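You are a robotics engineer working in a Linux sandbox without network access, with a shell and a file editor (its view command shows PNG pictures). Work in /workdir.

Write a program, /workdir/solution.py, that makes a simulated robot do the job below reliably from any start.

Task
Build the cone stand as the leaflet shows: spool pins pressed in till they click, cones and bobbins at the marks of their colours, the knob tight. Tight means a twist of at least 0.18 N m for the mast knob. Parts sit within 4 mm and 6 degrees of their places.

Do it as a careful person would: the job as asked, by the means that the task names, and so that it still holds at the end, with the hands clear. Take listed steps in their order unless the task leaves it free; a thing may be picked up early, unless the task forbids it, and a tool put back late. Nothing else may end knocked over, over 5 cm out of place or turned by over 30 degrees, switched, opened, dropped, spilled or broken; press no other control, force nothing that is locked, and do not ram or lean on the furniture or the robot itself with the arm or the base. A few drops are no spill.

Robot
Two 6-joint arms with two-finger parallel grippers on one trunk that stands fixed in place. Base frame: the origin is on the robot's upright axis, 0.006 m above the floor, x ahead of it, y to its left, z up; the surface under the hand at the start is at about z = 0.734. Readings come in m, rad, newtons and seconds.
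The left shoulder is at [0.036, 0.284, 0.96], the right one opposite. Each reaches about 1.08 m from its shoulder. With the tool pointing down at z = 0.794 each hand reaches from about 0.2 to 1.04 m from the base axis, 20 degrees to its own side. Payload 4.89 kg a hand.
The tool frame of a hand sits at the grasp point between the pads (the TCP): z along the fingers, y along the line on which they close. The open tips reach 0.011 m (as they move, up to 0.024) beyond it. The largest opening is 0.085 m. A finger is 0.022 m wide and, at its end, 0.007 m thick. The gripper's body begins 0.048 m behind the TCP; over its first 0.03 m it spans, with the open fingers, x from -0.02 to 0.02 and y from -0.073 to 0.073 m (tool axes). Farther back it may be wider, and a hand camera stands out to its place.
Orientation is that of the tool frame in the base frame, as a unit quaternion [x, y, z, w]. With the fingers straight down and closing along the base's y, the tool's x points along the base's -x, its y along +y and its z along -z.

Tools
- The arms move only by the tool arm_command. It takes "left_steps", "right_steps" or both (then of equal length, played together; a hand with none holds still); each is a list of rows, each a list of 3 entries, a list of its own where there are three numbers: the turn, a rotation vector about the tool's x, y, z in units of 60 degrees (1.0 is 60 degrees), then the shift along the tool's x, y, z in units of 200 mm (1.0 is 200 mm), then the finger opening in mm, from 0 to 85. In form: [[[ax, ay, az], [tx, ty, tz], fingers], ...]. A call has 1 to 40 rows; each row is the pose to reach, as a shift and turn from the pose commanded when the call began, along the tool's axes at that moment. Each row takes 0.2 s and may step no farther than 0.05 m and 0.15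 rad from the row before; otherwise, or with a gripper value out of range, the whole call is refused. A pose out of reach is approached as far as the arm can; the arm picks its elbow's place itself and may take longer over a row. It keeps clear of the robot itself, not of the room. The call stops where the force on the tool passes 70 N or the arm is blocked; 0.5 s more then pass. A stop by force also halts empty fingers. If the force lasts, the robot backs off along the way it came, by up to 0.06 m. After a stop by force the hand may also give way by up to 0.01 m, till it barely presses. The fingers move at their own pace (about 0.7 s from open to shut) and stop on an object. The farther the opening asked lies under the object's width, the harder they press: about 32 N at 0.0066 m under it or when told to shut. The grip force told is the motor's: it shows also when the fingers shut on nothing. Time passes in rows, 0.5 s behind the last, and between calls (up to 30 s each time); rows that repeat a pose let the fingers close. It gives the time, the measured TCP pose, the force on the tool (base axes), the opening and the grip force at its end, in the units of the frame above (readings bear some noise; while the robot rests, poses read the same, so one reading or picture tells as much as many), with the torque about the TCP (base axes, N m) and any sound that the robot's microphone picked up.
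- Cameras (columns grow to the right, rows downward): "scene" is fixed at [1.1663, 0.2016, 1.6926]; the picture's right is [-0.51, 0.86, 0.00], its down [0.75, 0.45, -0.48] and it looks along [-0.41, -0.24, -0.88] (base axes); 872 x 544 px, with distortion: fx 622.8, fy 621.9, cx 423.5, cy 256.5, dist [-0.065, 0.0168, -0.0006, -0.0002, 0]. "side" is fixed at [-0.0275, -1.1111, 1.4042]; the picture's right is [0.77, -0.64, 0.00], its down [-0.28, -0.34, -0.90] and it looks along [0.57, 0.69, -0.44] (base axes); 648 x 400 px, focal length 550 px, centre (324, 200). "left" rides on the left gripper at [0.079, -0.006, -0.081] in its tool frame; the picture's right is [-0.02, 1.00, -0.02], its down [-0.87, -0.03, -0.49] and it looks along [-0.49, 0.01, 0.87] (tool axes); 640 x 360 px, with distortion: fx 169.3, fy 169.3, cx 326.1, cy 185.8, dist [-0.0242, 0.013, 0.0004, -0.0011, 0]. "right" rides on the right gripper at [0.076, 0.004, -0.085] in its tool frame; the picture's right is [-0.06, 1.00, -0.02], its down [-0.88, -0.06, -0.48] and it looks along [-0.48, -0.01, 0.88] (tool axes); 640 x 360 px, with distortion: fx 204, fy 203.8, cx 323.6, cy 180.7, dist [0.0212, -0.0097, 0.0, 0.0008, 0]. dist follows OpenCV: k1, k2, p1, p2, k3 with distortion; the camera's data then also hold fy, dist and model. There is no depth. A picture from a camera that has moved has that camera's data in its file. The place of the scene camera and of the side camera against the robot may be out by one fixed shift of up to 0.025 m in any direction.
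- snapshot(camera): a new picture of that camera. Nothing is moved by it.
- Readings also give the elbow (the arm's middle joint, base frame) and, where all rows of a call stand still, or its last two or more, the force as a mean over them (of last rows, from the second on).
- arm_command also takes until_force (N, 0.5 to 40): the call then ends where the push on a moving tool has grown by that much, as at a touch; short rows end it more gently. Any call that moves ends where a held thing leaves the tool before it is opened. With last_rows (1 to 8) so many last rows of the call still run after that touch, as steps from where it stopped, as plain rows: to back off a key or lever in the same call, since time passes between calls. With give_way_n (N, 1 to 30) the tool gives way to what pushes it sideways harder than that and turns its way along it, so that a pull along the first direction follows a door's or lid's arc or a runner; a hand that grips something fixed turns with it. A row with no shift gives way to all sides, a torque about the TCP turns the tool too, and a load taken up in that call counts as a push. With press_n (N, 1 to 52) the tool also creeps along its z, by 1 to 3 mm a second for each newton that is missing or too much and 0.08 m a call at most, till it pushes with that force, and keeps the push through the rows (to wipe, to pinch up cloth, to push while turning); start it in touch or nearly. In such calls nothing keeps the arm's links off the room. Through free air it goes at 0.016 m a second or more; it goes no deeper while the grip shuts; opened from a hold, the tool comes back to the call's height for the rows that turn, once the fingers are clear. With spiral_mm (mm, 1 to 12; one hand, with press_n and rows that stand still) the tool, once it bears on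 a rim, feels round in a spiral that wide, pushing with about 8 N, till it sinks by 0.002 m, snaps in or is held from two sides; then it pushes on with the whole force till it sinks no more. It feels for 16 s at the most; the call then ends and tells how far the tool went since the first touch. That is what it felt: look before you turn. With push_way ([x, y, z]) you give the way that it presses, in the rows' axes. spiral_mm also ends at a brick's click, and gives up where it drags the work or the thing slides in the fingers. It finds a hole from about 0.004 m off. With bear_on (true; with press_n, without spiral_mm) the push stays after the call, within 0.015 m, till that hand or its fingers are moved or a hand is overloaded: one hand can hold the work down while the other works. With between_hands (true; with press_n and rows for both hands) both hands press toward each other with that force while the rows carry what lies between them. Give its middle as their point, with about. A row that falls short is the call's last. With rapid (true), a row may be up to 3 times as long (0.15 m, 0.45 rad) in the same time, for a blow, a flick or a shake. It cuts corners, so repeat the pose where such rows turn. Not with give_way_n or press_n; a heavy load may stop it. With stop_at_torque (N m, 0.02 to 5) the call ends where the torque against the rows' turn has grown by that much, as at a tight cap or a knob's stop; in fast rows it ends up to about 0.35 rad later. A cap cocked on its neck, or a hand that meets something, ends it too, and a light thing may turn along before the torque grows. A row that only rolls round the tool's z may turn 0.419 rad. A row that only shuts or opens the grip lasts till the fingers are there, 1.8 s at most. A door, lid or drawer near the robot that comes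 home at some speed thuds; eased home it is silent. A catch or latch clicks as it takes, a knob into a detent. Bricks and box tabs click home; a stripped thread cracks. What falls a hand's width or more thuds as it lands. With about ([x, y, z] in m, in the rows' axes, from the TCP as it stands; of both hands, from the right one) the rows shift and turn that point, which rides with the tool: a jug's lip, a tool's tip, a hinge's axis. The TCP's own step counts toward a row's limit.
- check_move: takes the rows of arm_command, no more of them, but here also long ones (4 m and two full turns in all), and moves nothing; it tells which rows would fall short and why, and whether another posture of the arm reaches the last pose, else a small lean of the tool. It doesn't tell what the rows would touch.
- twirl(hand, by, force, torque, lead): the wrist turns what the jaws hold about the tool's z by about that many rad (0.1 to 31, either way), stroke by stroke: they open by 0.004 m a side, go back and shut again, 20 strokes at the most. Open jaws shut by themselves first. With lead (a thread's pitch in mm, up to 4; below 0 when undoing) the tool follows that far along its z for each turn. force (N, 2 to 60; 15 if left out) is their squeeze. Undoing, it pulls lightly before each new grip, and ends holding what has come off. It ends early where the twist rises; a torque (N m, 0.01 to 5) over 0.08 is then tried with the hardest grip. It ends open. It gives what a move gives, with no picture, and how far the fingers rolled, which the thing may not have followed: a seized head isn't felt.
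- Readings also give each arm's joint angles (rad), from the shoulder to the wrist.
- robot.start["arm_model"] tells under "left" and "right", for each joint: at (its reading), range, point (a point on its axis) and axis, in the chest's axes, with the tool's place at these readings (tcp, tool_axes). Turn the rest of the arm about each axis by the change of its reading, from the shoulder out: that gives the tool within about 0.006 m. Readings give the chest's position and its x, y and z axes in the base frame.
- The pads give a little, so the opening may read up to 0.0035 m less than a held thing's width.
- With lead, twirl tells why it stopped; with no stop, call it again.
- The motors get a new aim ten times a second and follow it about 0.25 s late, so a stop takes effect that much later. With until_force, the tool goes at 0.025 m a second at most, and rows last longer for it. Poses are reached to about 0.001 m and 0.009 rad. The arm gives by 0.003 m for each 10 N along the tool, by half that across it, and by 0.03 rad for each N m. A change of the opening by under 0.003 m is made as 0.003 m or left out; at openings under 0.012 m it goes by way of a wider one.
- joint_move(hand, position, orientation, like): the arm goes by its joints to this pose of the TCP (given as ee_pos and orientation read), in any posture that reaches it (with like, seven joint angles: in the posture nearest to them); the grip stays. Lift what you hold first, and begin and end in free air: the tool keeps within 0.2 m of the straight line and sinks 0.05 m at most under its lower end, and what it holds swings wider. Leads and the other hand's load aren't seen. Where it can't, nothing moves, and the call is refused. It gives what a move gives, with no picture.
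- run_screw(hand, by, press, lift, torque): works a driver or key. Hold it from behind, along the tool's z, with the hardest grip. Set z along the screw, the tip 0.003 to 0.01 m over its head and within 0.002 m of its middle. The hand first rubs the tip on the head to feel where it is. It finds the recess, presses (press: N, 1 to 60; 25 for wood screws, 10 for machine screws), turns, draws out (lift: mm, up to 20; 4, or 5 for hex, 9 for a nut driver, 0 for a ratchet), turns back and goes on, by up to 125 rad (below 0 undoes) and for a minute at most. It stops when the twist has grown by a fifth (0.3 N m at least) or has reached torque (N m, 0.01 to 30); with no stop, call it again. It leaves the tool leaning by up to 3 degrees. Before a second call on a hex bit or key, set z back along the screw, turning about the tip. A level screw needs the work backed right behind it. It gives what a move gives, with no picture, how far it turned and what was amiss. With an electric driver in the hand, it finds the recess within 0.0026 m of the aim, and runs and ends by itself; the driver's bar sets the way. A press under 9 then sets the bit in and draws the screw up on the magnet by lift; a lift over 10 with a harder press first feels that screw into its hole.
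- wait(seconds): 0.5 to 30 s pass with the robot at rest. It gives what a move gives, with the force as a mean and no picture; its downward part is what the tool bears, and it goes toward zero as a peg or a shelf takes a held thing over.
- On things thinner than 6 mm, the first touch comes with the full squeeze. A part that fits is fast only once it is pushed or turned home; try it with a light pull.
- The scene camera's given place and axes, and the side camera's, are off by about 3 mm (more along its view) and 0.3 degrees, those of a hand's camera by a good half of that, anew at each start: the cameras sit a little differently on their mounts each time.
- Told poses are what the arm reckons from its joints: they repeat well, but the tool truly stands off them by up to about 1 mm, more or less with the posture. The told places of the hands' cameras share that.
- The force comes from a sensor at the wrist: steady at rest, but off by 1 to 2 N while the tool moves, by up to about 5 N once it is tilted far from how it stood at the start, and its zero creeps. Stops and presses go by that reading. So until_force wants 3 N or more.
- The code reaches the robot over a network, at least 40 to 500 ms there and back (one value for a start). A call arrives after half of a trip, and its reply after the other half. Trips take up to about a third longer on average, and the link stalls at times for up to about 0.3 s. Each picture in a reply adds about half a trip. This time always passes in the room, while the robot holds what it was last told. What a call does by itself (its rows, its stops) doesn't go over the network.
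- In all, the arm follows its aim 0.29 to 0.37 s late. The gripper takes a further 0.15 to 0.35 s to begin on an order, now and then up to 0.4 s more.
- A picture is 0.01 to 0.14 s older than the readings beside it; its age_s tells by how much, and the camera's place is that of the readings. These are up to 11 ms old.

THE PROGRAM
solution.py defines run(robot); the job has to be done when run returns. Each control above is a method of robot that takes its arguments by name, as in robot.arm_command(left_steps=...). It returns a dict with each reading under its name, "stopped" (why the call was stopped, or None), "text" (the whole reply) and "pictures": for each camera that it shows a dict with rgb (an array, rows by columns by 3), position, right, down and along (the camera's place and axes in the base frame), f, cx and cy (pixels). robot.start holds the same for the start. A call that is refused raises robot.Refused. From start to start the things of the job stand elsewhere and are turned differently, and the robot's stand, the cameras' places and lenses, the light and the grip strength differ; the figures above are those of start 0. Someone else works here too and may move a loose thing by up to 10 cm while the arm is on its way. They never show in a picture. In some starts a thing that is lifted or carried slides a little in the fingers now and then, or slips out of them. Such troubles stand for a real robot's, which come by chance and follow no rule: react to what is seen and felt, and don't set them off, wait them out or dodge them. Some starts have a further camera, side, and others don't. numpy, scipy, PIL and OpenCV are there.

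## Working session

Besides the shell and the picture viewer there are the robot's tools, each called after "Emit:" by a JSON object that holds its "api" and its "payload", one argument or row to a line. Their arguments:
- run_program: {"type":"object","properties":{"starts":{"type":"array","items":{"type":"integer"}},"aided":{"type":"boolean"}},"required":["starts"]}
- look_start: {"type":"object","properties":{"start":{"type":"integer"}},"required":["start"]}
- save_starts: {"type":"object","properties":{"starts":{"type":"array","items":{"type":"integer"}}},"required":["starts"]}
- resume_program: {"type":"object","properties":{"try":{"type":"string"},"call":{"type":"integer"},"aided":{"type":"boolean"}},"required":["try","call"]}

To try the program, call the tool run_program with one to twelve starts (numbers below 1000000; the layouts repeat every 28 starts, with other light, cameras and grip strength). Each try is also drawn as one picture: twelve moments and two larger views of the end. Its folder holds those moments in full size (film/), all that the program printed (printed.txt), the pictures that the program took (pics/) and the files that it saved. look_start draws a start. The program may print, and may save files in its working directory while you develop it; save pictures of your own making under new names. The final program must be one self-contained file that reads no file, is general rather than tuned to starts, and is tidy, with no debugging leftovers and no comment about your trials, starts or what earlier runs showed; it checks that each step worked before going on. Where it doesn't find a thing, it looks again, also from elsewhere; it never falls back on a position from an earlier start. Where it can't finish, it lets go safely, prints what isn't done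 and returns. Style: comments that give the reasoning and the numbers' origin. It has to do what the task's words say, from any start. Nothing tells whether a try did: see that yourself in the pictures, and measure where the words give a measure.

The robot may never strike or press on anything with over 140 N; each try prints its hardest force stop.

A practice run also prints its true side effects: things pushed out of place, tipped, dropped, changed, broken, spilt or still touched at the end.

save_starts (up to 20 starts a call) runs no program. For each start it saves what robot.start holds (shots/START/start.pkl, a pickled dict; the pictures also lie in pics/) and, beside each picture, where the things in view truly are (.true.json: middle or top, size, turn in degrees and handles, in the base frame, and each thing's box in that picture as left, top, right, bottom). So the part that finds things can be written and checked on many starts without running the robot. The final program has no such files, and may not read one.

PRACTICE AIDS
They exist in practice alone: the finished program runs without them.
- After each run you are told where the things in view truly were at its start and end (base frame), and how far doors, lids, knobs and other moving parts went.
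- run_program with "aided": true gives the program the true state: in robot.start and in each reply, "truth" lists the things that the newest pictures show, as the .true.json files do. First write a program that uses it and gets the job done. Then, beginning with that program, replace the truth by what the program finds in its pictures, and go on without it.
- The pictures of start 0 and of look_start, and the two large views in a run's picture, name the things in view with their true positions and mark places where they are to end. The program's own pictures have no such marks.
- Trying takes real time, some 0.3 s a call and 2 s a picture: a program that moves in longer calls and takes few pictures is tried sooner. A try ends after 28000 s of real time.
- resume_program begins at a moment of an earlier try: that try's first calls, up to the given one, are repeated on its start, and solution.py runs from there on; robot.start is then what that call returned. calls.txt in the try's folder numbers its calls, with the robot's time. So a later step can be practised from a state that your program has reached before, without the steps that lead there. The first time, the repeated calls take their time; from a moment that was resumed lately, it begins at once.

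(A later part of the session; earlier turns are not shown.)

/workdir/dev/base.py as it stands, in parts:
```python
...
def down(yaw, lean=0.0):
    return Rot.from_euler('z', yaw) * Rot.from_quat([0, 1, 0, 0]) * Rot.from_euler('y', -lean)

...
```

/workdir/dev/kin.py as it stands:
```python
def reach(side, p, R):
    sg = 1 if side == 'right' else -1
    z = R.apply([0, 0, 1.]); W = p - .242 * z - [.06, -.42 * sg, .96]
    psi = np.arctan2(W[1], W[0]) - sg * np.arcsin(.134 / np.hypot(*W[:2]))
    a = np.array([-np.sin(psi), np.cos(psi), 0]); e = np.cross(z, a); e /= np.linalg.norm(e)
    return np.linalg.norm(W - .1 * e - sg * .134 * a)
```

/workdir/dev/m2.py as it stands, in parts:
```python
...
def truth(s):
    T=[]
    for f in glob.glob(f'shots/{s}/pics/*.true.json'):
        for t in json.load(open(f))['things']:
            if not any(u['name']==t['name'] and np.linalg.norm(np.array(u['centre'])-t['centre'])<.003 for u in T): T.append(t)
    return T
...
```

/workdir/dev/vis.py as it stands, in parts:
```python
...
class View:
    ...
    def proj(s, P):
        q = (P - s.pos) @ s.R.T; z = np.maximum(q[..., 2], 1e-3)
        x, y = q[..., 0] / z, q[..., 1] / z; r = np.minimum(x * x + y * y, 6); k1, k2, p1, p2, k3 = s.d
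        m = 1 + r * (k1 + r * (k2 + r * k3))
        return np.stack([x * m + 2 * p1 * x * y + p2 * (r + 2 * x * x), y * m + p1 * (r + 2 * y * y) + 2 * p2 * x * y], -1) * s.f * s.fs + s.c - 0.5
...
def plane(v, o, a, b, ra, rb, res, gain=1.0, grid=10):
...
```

```bash
cd /workdir; ls -l --time-style=full-iso runs/006_*/printed.txt | awk '{print $7,$9}'; cp solution.py dev/collect1.py
cat > dev/feas.py <<'E'
import sys; sys.path.insert(0,'dev')
from base import *; from m2 import truth
exec(open('dev/kin.py').read())
def minlean(side,p,yaws):
    for l in range(0,75,5):
        for y in yaws:
            if reach(side,np.array(p),down(y,np.radians(l)))<.805: return l
    return 99
Y=np.radians(np.arange(-90,91,15))
for s in range(28):
    T=truth(s);g=lambda n:[t for t in T if n in t['name']]
    f=g('foot')[0];k=f['size'][0]/310;z0=f['foot_top_z'][0];fy=np.radians(f['yaw'])
    F=lambda x,y,z:np.r_[f['centre'][:2],z0]+Rot.from_euler('z',fy).apply([x,y,z])*k
    both=lambda p,Y=Y:'%2d/%2d'%(minlean('right',p,Y),minlean('left',p,Y))
    m=g('mast')[0];my=np.radians(m['yaw']);b=g('bar')[0];by=np.radians(b['yaw'])
    ob=lambda side:min(minlean(side,F(d,53.5,235),[fy,fy+np.pi]) for d in(-70,70))
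    print('%2d'%s,'cones',[both(F(78*i,-2.5,180)) for i in(-1.5,1.5)],'knob',both(F(0,53.5,235)),'bar',both(F(0,53.5,235),[fy,fy+np.pi]),'off',ob('right'),ob('left'),'mast',minlean('right',np.r_[m['centre'][:2],z0+.21],[my+1.57,my-1.57]),minlean('right',F(0,53.5,230),[fy+1.57,fy-1.57]),
      'barpick',both(np.r_[b['centre'][:2],z0+.1],[by,by+np.pi]),'hold',max(min(minlean(h,np.r_[t['centre'][:2],z0+.1],Y) for h in('left','right')) for t in g('holder')),'cone',max(min(minlean(h,np.r_[t['centre'][:2],z0+.2],Y) for h in('left','right')) for t in g('thread cone')))
E
python3 dev/feas.py
```

```text
18:49:45.725042138 runs/006_start33/printed.txt
18:50:28.761040206 runs/006_start39/printed.txt
18:50:05.237041262 runs/006_start46/printed.txt
18:50:07.833041145 runs/006_start52/printed.txt
18:50:59.381038830 runs/006_start53/printed.txt
18:50:37.953039793 runs/006_start54/printed.txt
 0 cones [' 0/ 0', ' 0/30'] knob  0/30 bar  0/55 off 0 40 mast 0 0 barpick 25/ 0 hold 0 cone 10
 1 cones [' 0/ 0', ' 5/50'] knob 15/25 bar 99/30 off 99 10 mast 20 15 barpick 99/ 0 hold 0 cone 10
 2 cones ['15/ 0', ' 0/10'] knob 15/ 5 bar 45/10 off 35 0 mast 0 15 barpick 99/ 0 hold 25 cone 0
 3 cones ['25/ 0', ' 0/15'] knob 25/20 bar 55/50 off 40 40 mast 0 30 barpick 99/ 0 hold 35 cone 0
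 4 cones [' 0/ 0', ' 0/25'] knob  0/20 bar  0/30 off 0 15 mast 0 0 barpick 30/ 0 hold 0 cone 20
 5 cones ['15/ 0', ' 0/ 5'] knob 10/15 bar 15/99 off 0 99 mast 0 10 barpick 99/ 0 hold 20 cone 0
 6 cones [' 0/15', ' 0/45'] knob  0/45 bar  0/99 off 0 99 mast 5 0 barpick 99/ 0 hold 20 cone 5
 7 cones ['10/ 0', ' 0/ 5'] knob 10/ 5 bar 20/ 5 off 5 0 mast 20 10 barpick 99/ 0 hold 0 cone 0
 8 cones [' 5/20', ' 0/55'] knob  5/55 bar 15/99 off 0 99 mast 0 10 barpick  0/ 0 hold 25 cone 20
 9 cones ['10/ 0', ' 0/20'] knob 10/20 bar 15/99 off 0 99 mast 0 10 barpick 99/ 0 hold 0 cone 25
10 cones [' 5/ 0', ' 0/15'] knob  5/20 bar  5/70 off 0 99 mast 0 5 barpick 99/ 0 hold 0 cone 15
11 cones [' 0/10', ' 0/99'] knob  0/45 bar  0/99 off 0 50 mast 0 0 barpick 99/10 hold 10 cone 10
12 cones [' 0/20', ' 0/55'] knob  0/50 bar  0/99 off 0 99 mast 0 0 barpick 20/ 0 hold 5 cone 25
13 cones [' 0/ 0', ' 0/35'] knob  0/30 bar  0/50 off 0 35 mast 0 0 barpick 99/ 0 hold 10 cone 10
14 cones [' 5/20', ' 0/50'] knob  5/55 bar 10/99 off 0 99 mast 0 5 barpick 99/ 0 hold 0 cone 30
15 cones [' 0/10', ' 0/55'] knob  5/40 bar  5/99 off 0 55 mast 5 5 barpick 99/ 0 hold 0 cone 0
16 cones [' 5/ 0', ' 0/20'] knob  5/25 bar  5/50 off 0 40 mast 0 5 barpick 99/ 0 hold 5 cone 0
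17 cones [' 0/ 0', ' 0/25'] knob  0/25 bar  0/45 off 0 35 mast 0 0 barpick 99/ 0 hold 0 cone 20
18 cones [' 0/ 0', ' 0/35'] knob  5/30 bar 10/60 off 0 45 mast 0 5 barpick 20/ 0 hold 15 cone 0
19 cones ['15/10', ' 0/45'] knob 20/40 bar 99/99 off 99 99 mast 0 20 barpick  0/ 0 hold 10 cone 20
20 cones [' 5/ 0', ' 0/15'] knob  0/20 bar  0/99 off 0 99 mast 0 0 barpick 99/ 0 hold 15 cone 10
21 cones ['10/35', ' 0/35'] knob  0/60 bar  0/99 off 0 99 mast 0 0 barpick 99/ 0 hold 0 cone 35
22 cones [' 5/ 5', ' 0/40'] knob  5/35 bar 15/99 off 0 60 mast 0 5 barpick 99/ 0 hold 0 cone 15
23 cones [' 0/50', ' 0/15'] knob  0/20 bar  0/30 off 0 20 mast 5 0 barpick 99/ 0 hold 0 cone 25
24 cones [' 0/ 0', ' 0/35'] knob 10/20 bar 99/30 off 99 15 mast 10 10 barpick 99/ 0 hold 0 cone 0
25 cones ['20/30', ' 0/ 0'] knob  0/10 bar  0/10 off 0 0 mast 0 0 barpick 99/ 0 hold 0 cone 0
26 cones ['15/ 0', ' 0/15'] knob 20/10 bar 60/15 off 55 0 mast 0 20 barpick 99/ 0 hold 25 cone 20
27 cones ['15/ 0', ' 0/25'] knob 20/20 bar 99/30 off 99 15 mast 0 20 barpick 99/ 0 hold 5 cone 0
```

```bash
cd /workdir; cat > dev/handm.py <<'E'
from meas import *
def tip(w): return 24.3 - 57.15 + np.sqrt(57.15**2 - (w/2 - 5.2)**2)
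def prism(yz,hx): return np.array([(x,y,z) for y,z in yz for x in(-hx,hx)],float)
def ring(r,z): a=np.arange(12)/12*2*np.pi; return np.c_[r*np.cos(a),r*np.sin(a),z+0*a]
def hand(w,cam,Rc):
    t=tip(w);y=w/2;S=[]
    k=(85-w)/85
    for sg in(1,-1):
        S.append(prism([(y,t),(y+7.5,t),(y+14,t-20),(y+14,t-38),(y,t-38)],11)*[1,sg,1])
        S.append(prism([(y+1,t-38),(y+14,t-38),(y+32,t-46),(68-7*k,-92+27*k),(30,-90),(6,-78),(y+1,t-46)],19.5)*[1,sg,1])
    S.append(np.vstack([prism([(-18,-63),(18,-63)],20),prism([(-42,-80),(42,-80)],20),ring(38,-95),ring(38,-142)]))
    S.append(np.vstack([ring(40,-142),ring(40,-300)]))
    S.append(cam+np.array([(a,b,c) for a in(-15,15) for b in(-15,15) for c in(-26,0)])@Rc)
    S.append(np.array([(a,b,c) for a in(-58,-30) for b in(-20,20) for c in(-130,-85)]))
    return S
if __name__=='__main__':
    I=[]
    def draw(v,o,side,hv):
        R=Rot.from_quat(o[side+'_orientation']).as_matrix();p=np.array(o[side+'_ee_pos'])
        S=hand(o[side+'_gripper_width']*1e3,*hv);U=[v.proj(s@R.T/1e3+p) for s in S]
        c=v.proj(p-R[:,2]*.075);k=440/(.26*v.f[0]/((p-R[:,2]*.075-v.pos)@v.R[2]));lo=c-220/k
        im=cv2.warpAffine((255*(v.rgb[:,:,::-1]/255)**.6).astype(np.uint8),np.array([[k,0,-k*lo[0]],[0,k,-k*lo[1]]]),(440,440),flags=cv2.INTER_CUBIC)
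        for u in U: cv2.polylines(im,[cv2.convexHull(((u-lo)*k).astype(np.int32))],True,(0,255,255),1)
        I.append(im)
    def hv(d,side):
        R=Rot.from_quat(d[side+'_orientation']).as_matrix();h=View(d['pictures'][side]);return (h.pos-d[side+'_ee_pos'])@R*1e3,h.R@R
    for s,side in((8,'right'),(18,'right'),(7,'left'),(4,'left'),(12,'left')):
        d=pickle.load(open(f'shots/{s}/start.pkl','rb'))
        if s==8: side='left'
        draw(View(d['pictures']['scene']),d,side,hv(d,side))
    P=pickle.load(open('runs/004_start16/pics.pkl','rb'));d=pickle.load(open(f'shots/16/start.pkl','rb'))
    for i in(35,38,41): draw(View(P[i][1]),P[i][2],'right',hv(d,'right'))
    a=np.vstack([np.hstack(I[:4]),np.hstack(I[4:])])
    v=View(P[3][1],np.array([.76,1.48,-.34,.13,1.14,.32])/1e3);o=P[3][2];R=Rot.from_quat(o['right_orientation']).as_matrix()/1e3;p=np.array(o['right_ee_pos'])
    v.rgb=(255*(np.mean([View(q[1]).rgb for q in P[:26]],0)/255)**.5).astype(np.float32)
    b=[plane(v,p+R[:,0]*11,R[:,1],R[:,2],r,(-35,25),.136,1.3,5) for r in((-70,-25),(25,70))]+[plane(v,p+R[:,1]*y,R[:,0],R[:,2],(-22,23),(-35,25),.136,1.6,5) for y in(-42.65,42.65)]
    b=np.hstack(b);cv2.imwrite('v/a.png',np.vstack([a,np.pad(b,((0,0),(0,a.shape[1]-b.shape[1]),(0,0)))]))
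E
python3 dev/handm.py
```

```text
(no output)
```

View /workdir/v/a.png

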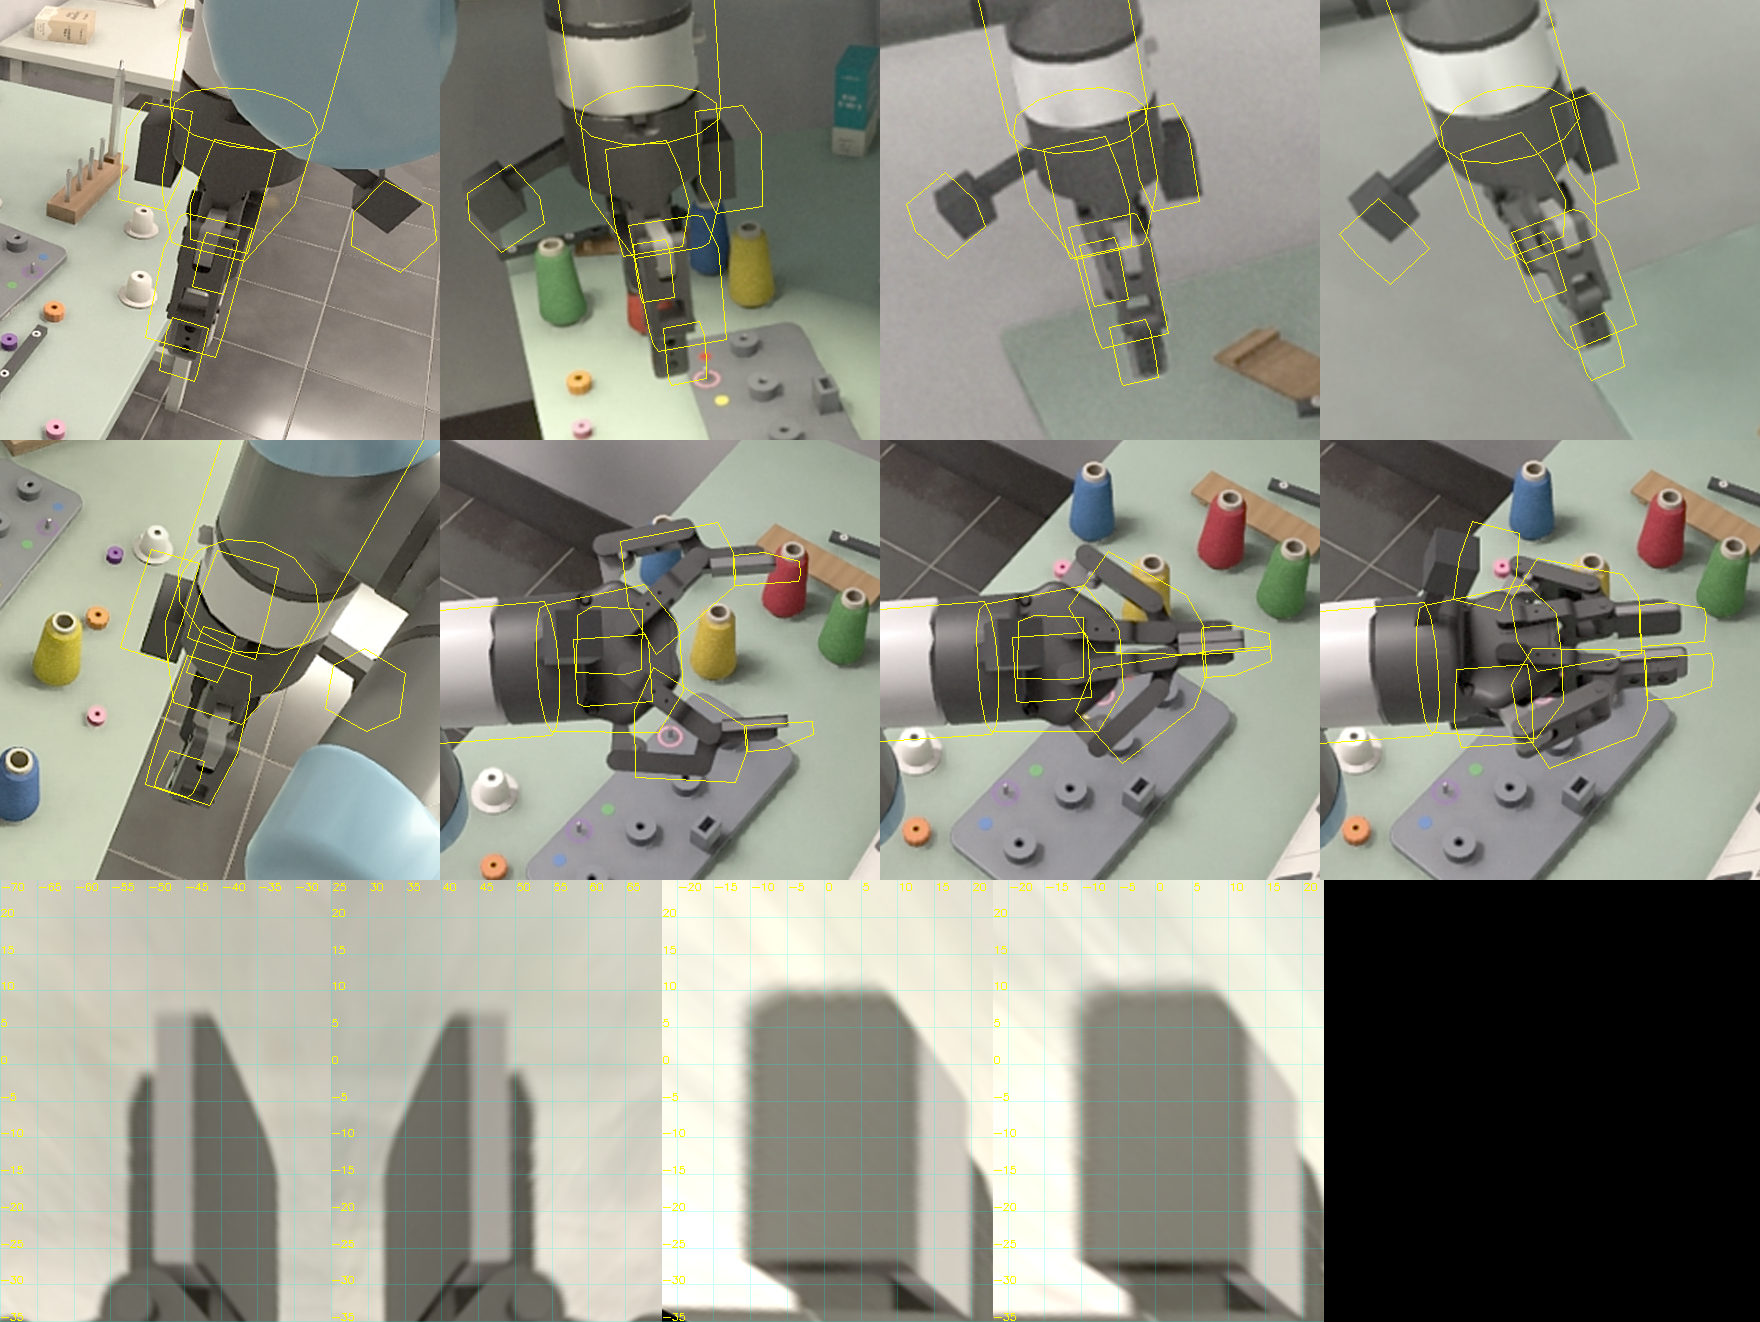

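```bash
cd /workdir && ls -la . dev runs v | head -120
```

```text
.:
total 44
drwxr-xr-x  8 agent agent 4096 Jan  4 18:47 .
drwxr-xr-x 22 root  root  4096 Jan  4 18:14 ..
drwxr-xr-x  2 agent agent 4096 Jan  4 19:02 dev
drwxr-xr-x  2 agent agent 4096 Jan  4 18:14 pics
drwxr-xr-x 11 agent agent 4096 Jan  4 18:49 runs
drwxr-xr-x 30 agent agent 4096 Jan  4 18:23 shots
-rw-r--r--  1 agent agent 5601 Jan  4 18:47 solution.py
drwxr-xr-x  3 agent agent 4096 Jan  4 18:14 start0
drwxr-xr-x  2 agent agent 4096 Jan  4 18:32 v

dev:
total 60
drwxr-xr-x 2 agent agent 4096 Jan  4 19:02 .
drwxr-xr-x 8 agent agent 4096 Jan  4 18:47 ..
-rw-r--r-- 1 agent agent 1738 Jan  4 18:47 base.py
-rw-r--r-- 1 agent agent 5601 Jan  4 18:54 collect1.py
-rw-r--r-- 1 agent agent 1368 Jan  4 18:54 feas.py
-rw-r--r-- 1 agent agent 2661 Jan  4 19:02 handm.py
-rw-r--r-- 1 agent agent  353 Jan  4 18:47 kin.py
-rw-r--r-- 1 agent agent  697 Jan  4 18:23 m1.py
-rw-r--r-- 1 agent agent  850 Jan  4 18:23 m2.py
-rw-r--r-- 1 agent agent 5744 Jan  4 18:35 meas.py
-rw-r--r-- 1 agent agent 2783 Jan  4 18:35 meas2.py
-rw-r--r-- 1 agent agent  921 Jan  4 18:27 mont.py
-rw-r--r-- 1 agent agent 2444 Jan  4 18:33 vis.py

runs:
total 44
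drwxr-xr-x 11 agent agent 4096 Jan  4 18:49 .
drwxr-xr-x  8 agent agent 4096 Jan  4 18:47 ..
drwxr-xr-x  4 agent agent 4096 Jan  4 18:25 003_start0
drwxr-xr-x  4 agent agent 4096 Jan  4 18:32 004_start16
drwxr-xr-x  4 agent agent 4096 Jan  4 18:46 005_start0
drwxr-xr-x  4 agent agent 4096 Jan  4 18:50 006_start33
drwxr-xr-x  4 agent agent 4096 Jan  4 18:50 006_start39
drwxr-xr-x  4 agent agent 4096 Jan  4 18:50 006_start46
drwxr-xr-x  4 agent agent 4096 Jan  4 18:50 006_start52
drwxr-xr-x  4 agent agent 4096 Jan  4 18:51 006_start53
drwxr-xr-x  4 agent agent 4096 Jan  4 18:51 006_start54

v:
total 22652
drwxr-xr-x 2 agent agent    4096 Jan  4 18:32 .
drwxr-xr-x 8 agent agent    4096 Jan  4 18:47 ..
-rw-r--r-- 1 agent agent 2401415 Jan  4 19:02 a.png
-rw-r--r-- 1 agent agent 1915341 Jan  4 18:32 b.png
-rw-r--r-- 1 agent agent 4104157 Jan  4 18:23 scenes0.png
-rw-r--r-- 1 agent agent 4005742 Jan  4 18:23 scenes1.png
-rw-r--r-- 1 agent agent 4192722 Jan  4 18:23 scenes2.png
-rw-r--r-- 1 agent agent 3914994 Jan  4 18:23 scenes3.png
-rw-r--r-- 1 agent agent 2645641 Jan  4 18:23 scenes4.png
```

```bash
cd /workdir && for f in dev/vis.py dev/base.py dev/kin.py dev/handm.py dev/m2.py dev/mont.py; do echo "#### $f"; cat $f; done
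```

```text
#### dev/vis.py
import numpy as np, cv2, pickle
from scipy.spatial.transform import Rotation as Rot
class View:
    def __init__(s, p, cal=np.zeros(6)):
        s.p = p; s.rgb = p['rgb'].astype(np.float32)
        s.pos0 = np.array(p['position'], float); s.R0 = np.array([p['right'], p['down'], p['along']], float)
        s.R0 = Rot.from_matrix(s.R0).as_matrix()
        s.f = np.array([p['f'], p.get('fy', p['f'])]); s.c = np.array([p['cx'], p['cy']]); s.d = np.array(p.get('dist', np.zeros(5)))
        s.set(cal)
    def set(s, cal, sh=0):
        s.pos = s.pos0 + cal[:3] @ s.R0 + sh; s.R = Rot.from_rotvec(cal[3:6]).as_matrix() @ s.R0
        s.fs = 1 + (cal[6] if len(cal) > 6 else 0)
    def proj(s, P):
        q = (P - s.pos) @ s.R.T; z = np.maximum(q[..., 2], 1e-3)
        x, y = q[..., 0] / z, q[..., 1] / z; r = np.minimum(x * x + y * y, 6); k1, k2, p1, p2, k3 = s.d
        m = 1 + r * (k1 + r * (k2 + r * k3))
        return np.stack([x * m + 2 * p1 * x * y + p2 * (r + 2 * x * x), y * m + p1 * (r + 2 * y * y) + 2 * p2 * x * y], -1) * s.f * s.fs + s.c - 0.5
    def ray(s, uv):
        K = np.array([[s.f[0], 0, s.c[0] - .5], [0, s.f[1], s.c[1] - .5], [0, 0, 1]])
        q = cv2.undistortPoints(np.array(uv, float).reshape(-1, 1, 2), K, s.d)[:, 0]
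        return np.c_[q, np.ones(len(q))] @ s.R
    def at(s, uv, im=None):
        uv = uv.astype(np.float32)
        return cv2.remap(s.rgb if im is None else im, uv[..., 0], uv[..., 1], cv2.INTER_CUBIC)
def plane(v, o, a, b, ra, rb, res, gain=1.0, grid=10):
    A, B = np.meshgrid(np.arange(ra[0], ra[1], res), np.arange(rb[1], rb[0], -res))
    im = v.at(v.proj(o + A[..., None] * a + B[..., None] * b))
    im = np.clip(im * gain, 0, 255).astype(np.uint8)[:, :, ::-1].copy(); ov = im.copy()
    for x in range(int(np.ceil(ra[0] / grid)) * grid, int(ra[1]), grid):
        u = int(round((x - ra[0]) / res)); cv2.line(ov, (u, 0), (u, 9999), (255, 255, 0), 1)
        cv2.putText(im, str(x), (u + 1, 10), 0, .35, (0, 255, 255), 1); cv2.putText(ov, str(x), (u + 1, 10), 0, .35, (0, 255, 255), 1)
    for y in range(int(np.ceil(rb[0] / grid)) * grid, int(rb[1]), grid):
        u = int(round((rb[1] - y) / res)); cv2.line(ov, (0, u), (9999, u), (255, 255, 0), 1)
        cv2.putText(im, str(y), (0, u - 1), 0, .35, (0, 255, 255), 1); cv2.putText(ov, str(y), (0, u - 1), 0, .35, (0, 255, 255), 1)
    return cv2.addWeighted(im, .8, ov, .2, 0)
def Rz(a): return Rot.from_euler('z', a).as_matrix()
#### dev/base.py
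import numpy as np, pickle
from scipy.spatial.transform import Rotation as Rot

def down(yaw, lean=0.0):
    return Rot.from_euler('z', yaw) * Rot.from_quat([0, 1, 0, 0]) * Rot.from_euler('y', -lean)

class Arm:
    def __init__(s, robot, side):
        s.r = robot; s.side = side
        s.p = np.array(robot.start[side + '_ee_pos']); s.R = Rot.from_quat(robot.start[side + '_orientation']); s.g = 85
    def go(s, p=None, R=None, g=None, step=0.04, hold=0, v=False, **kw):
        p = s.p if p is None else np.array(p, float); R = s.R if R is None else R; g = s.g if g is None else g
        d = s.R.inv().apply(p - s.p); rv = (s.R.inv() * R).as_rotvec()
        n = int(max(1, np.ceil(np.linalg.norm(d) / step), np.ceil(np.linalg.norm(rv) / 0.14)))
        rows = [[list(rv * (i + 1) / n / (np.pi / 3)), list(d * (i + 1) / n / 0.2), g] for i in range(n)]
        rows += [rows[-1]] * hold
        o = s.r.arm_command(**{s.side + '_steps': rows}, **kw)
        s.p, s.R, s.g = p, R, g
        s.o = o; s.m = np.array(o[s.side + '_ee_pos'])
        print(s.side, 'cmd', p.round(4), 'err', ((s.m - p) * 1000).round(1), (Rot.from_quat(o[s.side + '_orientation']) * R.inv()).as_rotvec().round(3), o['stopped'], o['time_s'], 'F', o[s.side+'_force'], o[s.side+'_torque'], 'w', o[s.side+'_gripper_width'], o[s.side+'_grasp_force'])
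        ex = {k: x for k, x in o.items() if not k.startswith(('left', 'right', 'chest')) and k not in ('stopped', 'text', 'time_s', 'truth', 'pictures')}
        if ex: print('   ', ex)
        if v: print(o['text'])
        Rm = Rot.from_quat(o[s.side + "_orientation"])
        if o["stopped"] or kw or np.linalg.norm(s.m - p) > 0.004 or (Rm * R.inv()).magnitude() > .02: s.p = s.m; s.R = Rm
        return o
#### dev/kin.py
def reach(side, p, R):
    sg = 1 if side == 'right' else -1
    z = R.apply([0, 0, 1.]); W = p - .242 * z - [.06, -.42 * sg, .96]
    psi = np.arctan2(W[1], W[0]) - sg * np.arcsin(.134 / np.hypot(*W[:2]))
    a = np.array([-np.sin(psi), np.cos(psi), 0]); e = np.cross(z, a); e /= np.linalg.norm(e)
    return np.linalg.norm(W - .1 * e - sg * .134 * a)
#### dev/handm.py
from meas import *
def tip(w): return 24.3 - 57.15 + np.sqrt(57.15**2 - (w/2 - 5.2)**2)
def prism(yz,hx): return np.array([(x,y,z) for y,z in yz for x in(-hx,hx)],float)
def ring(r,z): a=np.arange(12)/12*2*np.pi; return np.c_[r*np.cos(a),r*np.sin(a),z+0*a]
def hand(w,cam,Rc):
    t=tip(w);y=w/2;S=[]
    k=(85-w)/85
    for sg in(1,-1):
        S.append(prism([(y,t),(y+7.5,t),(y+14,t-20),(y+14,t-38),(y,t-38)],11)*[1,sg,1])
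        S.append(prism([(y+1,t-38),(y+14,t-38),(y+32,t-46),(68-7*k,-92+27*k),(30,-90),(6,-78),(y+1,t-46)],19.5)*[1,sg,1])
    S.append(np.vstack([prism([(-18,-63),(18,-63)],20),prism([(-42,-80),(42,-80)],20),ring(38,-95),ring(38,-142)]))
    S.append(np.vstack([ring(40,-142),ring(40,-300)]))
    S.append(cam+np.array([(a,b,c) for a in(-15,15) for b in(-15,15) for c in(-26,0)])@Rc)
    S.append(np.array([(a,b,c) for a in(-58,-30) for b in(-20,20) for c in(-130,-85)]))
    return S
if __name__=='__main__':
    I=[]
    def draw(v,o,side,hv):
        R=Rot.from_quat(o[side+'_orientation']).as_matrix();p=np.array(o[side+'_ee_pos'])
        S=hand(o[side+'_gripper_width']*1e3,*hv);U=[v.proj(s@R.T/1e3+p) for s in S]
        c=v.proj(p-R[:,2]*.075);k=440/(.26*v.f[0]/((p-R[:,2]*.075-v.pos)@v.R[2]));lo=c-220/k
        im=cv2.warpAffine((255*(v.rgb[:,:,::-1]/255)**.6).astype(np.uint8),np.array([[k,0,-k*lo[0]],[0,k,-k*lo[1]]]),(440,440),flags=cv2.INTER_CUBIC)
        for u in U: cv2.polylines(im,[cv2.convexHull(((u-lo)*k).astype(np.int32))],True,(0,255,255),1)
        I.append(im)
    def hv(d,side):
        R=Rot.from_quat(d[side+'_orientation']).as_matrix();h=View(d['pictures'][side]);return (h.pos-d[side+'_ee_pos'])@R*1e3,h.R@R
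    for s,side in((8,'right'),(18,'right'),(7,'left'),(4,'left'),(12,'left')):
        d=pickle.load(open(f'shots/{s}/start.pkl','rb'))
        if s==8: side='left'
        draw(View(d['pictures']['scene']),d,side,hv(d,side))
    P=pickle.load(open('runs/004_start16/pics.pkl','rb'));d=pickle.load(open(f'shots/16/start.pkl','rb'))
    for i in(35,38,41): draw(View(P[i][1]),P[i][2],'right',hv(d,'right'))
    a=np.vstack([np.hstack(I[:4]),np.hstack(I[4:])])
    v=View(P[3][1],np.array([.76,1.48,-.34,.13,1.14,.32])/1e3);o=P[3][2];R=Rot.from_quat(o['right_orientation']).as_matrix()/1e3;p=np.array(o['right_ee_pos'])
    v.rgb=(255*(np.mean([View(q[1]).rgb for q in P[:26]],0)/255)**.5).astype(np.float32)
    b=[plane(v,p+R[:,0]*11,R[:,1],R[:,2],r,(-35,25),.136,1.3,5) for r in((-70,-25),(25,70))]+[plane(v,p+R[:,1]*y,R[:,0],R[:,2],(-22,23),(-35,25),.136,1.6,5) for y in(-42.65,42.65)]
    b=np.hstack(b);cv2.imwrite('v/a.png',np.vstack([a,np.pad(b,((0,0),(0,a.shape[1]-b.shape[1]),(0,0)))]))
#### dev/m2.py
import pickle,cv2,numpy as np,json,glob
def truth(s):
    T=[]
    for f in glob.glob(f'shots/{s}/pics/*.true.json'):
        for t in json.load(open(f))['things']:
            if not any(u['name']==t['name'] and np.linalg.norm(np.array(u['centre'])-t['centre'])<.003 for u in T): T.append(t)
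    return T
if __name__=='__main__':
  from collections import defaultdict
  D=defaultdict(list)
  for s in range(28):
    for t in truth(s): D[t['name']].append((s,t))
  for n in D:
    C=np.array([t['centre'] for s,t in D[n]]);S=np.array([t['size'] for s,t in D[n]])
    print(n,len(C),C.min(0),C.max(0),S.min(0),S.max(0), set(t['tilt'] for s,t in D[n]), set(k for s,t in D[n] for k in t))
  for n in ['cone stand foot','thread guide bar','guide mast']:
    print(n)
    for s,t in D[n]: print(s,t['centre'],t['size'],t['yaw'],t['tilt'],t['foot_top_z'])
#### dev/mont.py
import sys,cv2,numpy as np,os
def mont(files,out,cols=2,scale=1.5,crop=None):
    ims=[]
    for f in files:
        im=cv2.imread(f) if isinstance(f,str) else f
        if crop: im=im[crop[1]:crop[3],crop[0]:crop[2]]
        im=cv2.resize(im,None,fx=scale,fy=scale,interpolation=cv2.INTER_CUBIC if scale>=1 else cv2.INTER_AREA)
        if isinstance(f,str): cv2.putText(im,os.path.basename(f)[:-4],(5,15),0,.5,(0,255,255),1)
        ims.append(im)
    h=max(i.shape[0] for i in ims);w=max(i.shape[1] for i in ims)
    ims=[np.pad(i,((0,h-i.shape[0]),(0,w-i.shape[1]),(0,0))) for i in ims]
    while len(ims)%cols: ims.append(np.zeros_like(ims[0]))
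    cv2.imwrite(out,np.vstack([np.hstack(ims[i:i+cols]) for i in range(0,len(ims),cols)]))
if __name__=='__main__':
    crop=None if sys.argv[4]=='-' else [int(a) for a in sys.argv[4].split(',')]
    mont(sys.argv[5:],sys.argv[1],int(sys.argv[2]),float(sys.argv[3]),crop)
```

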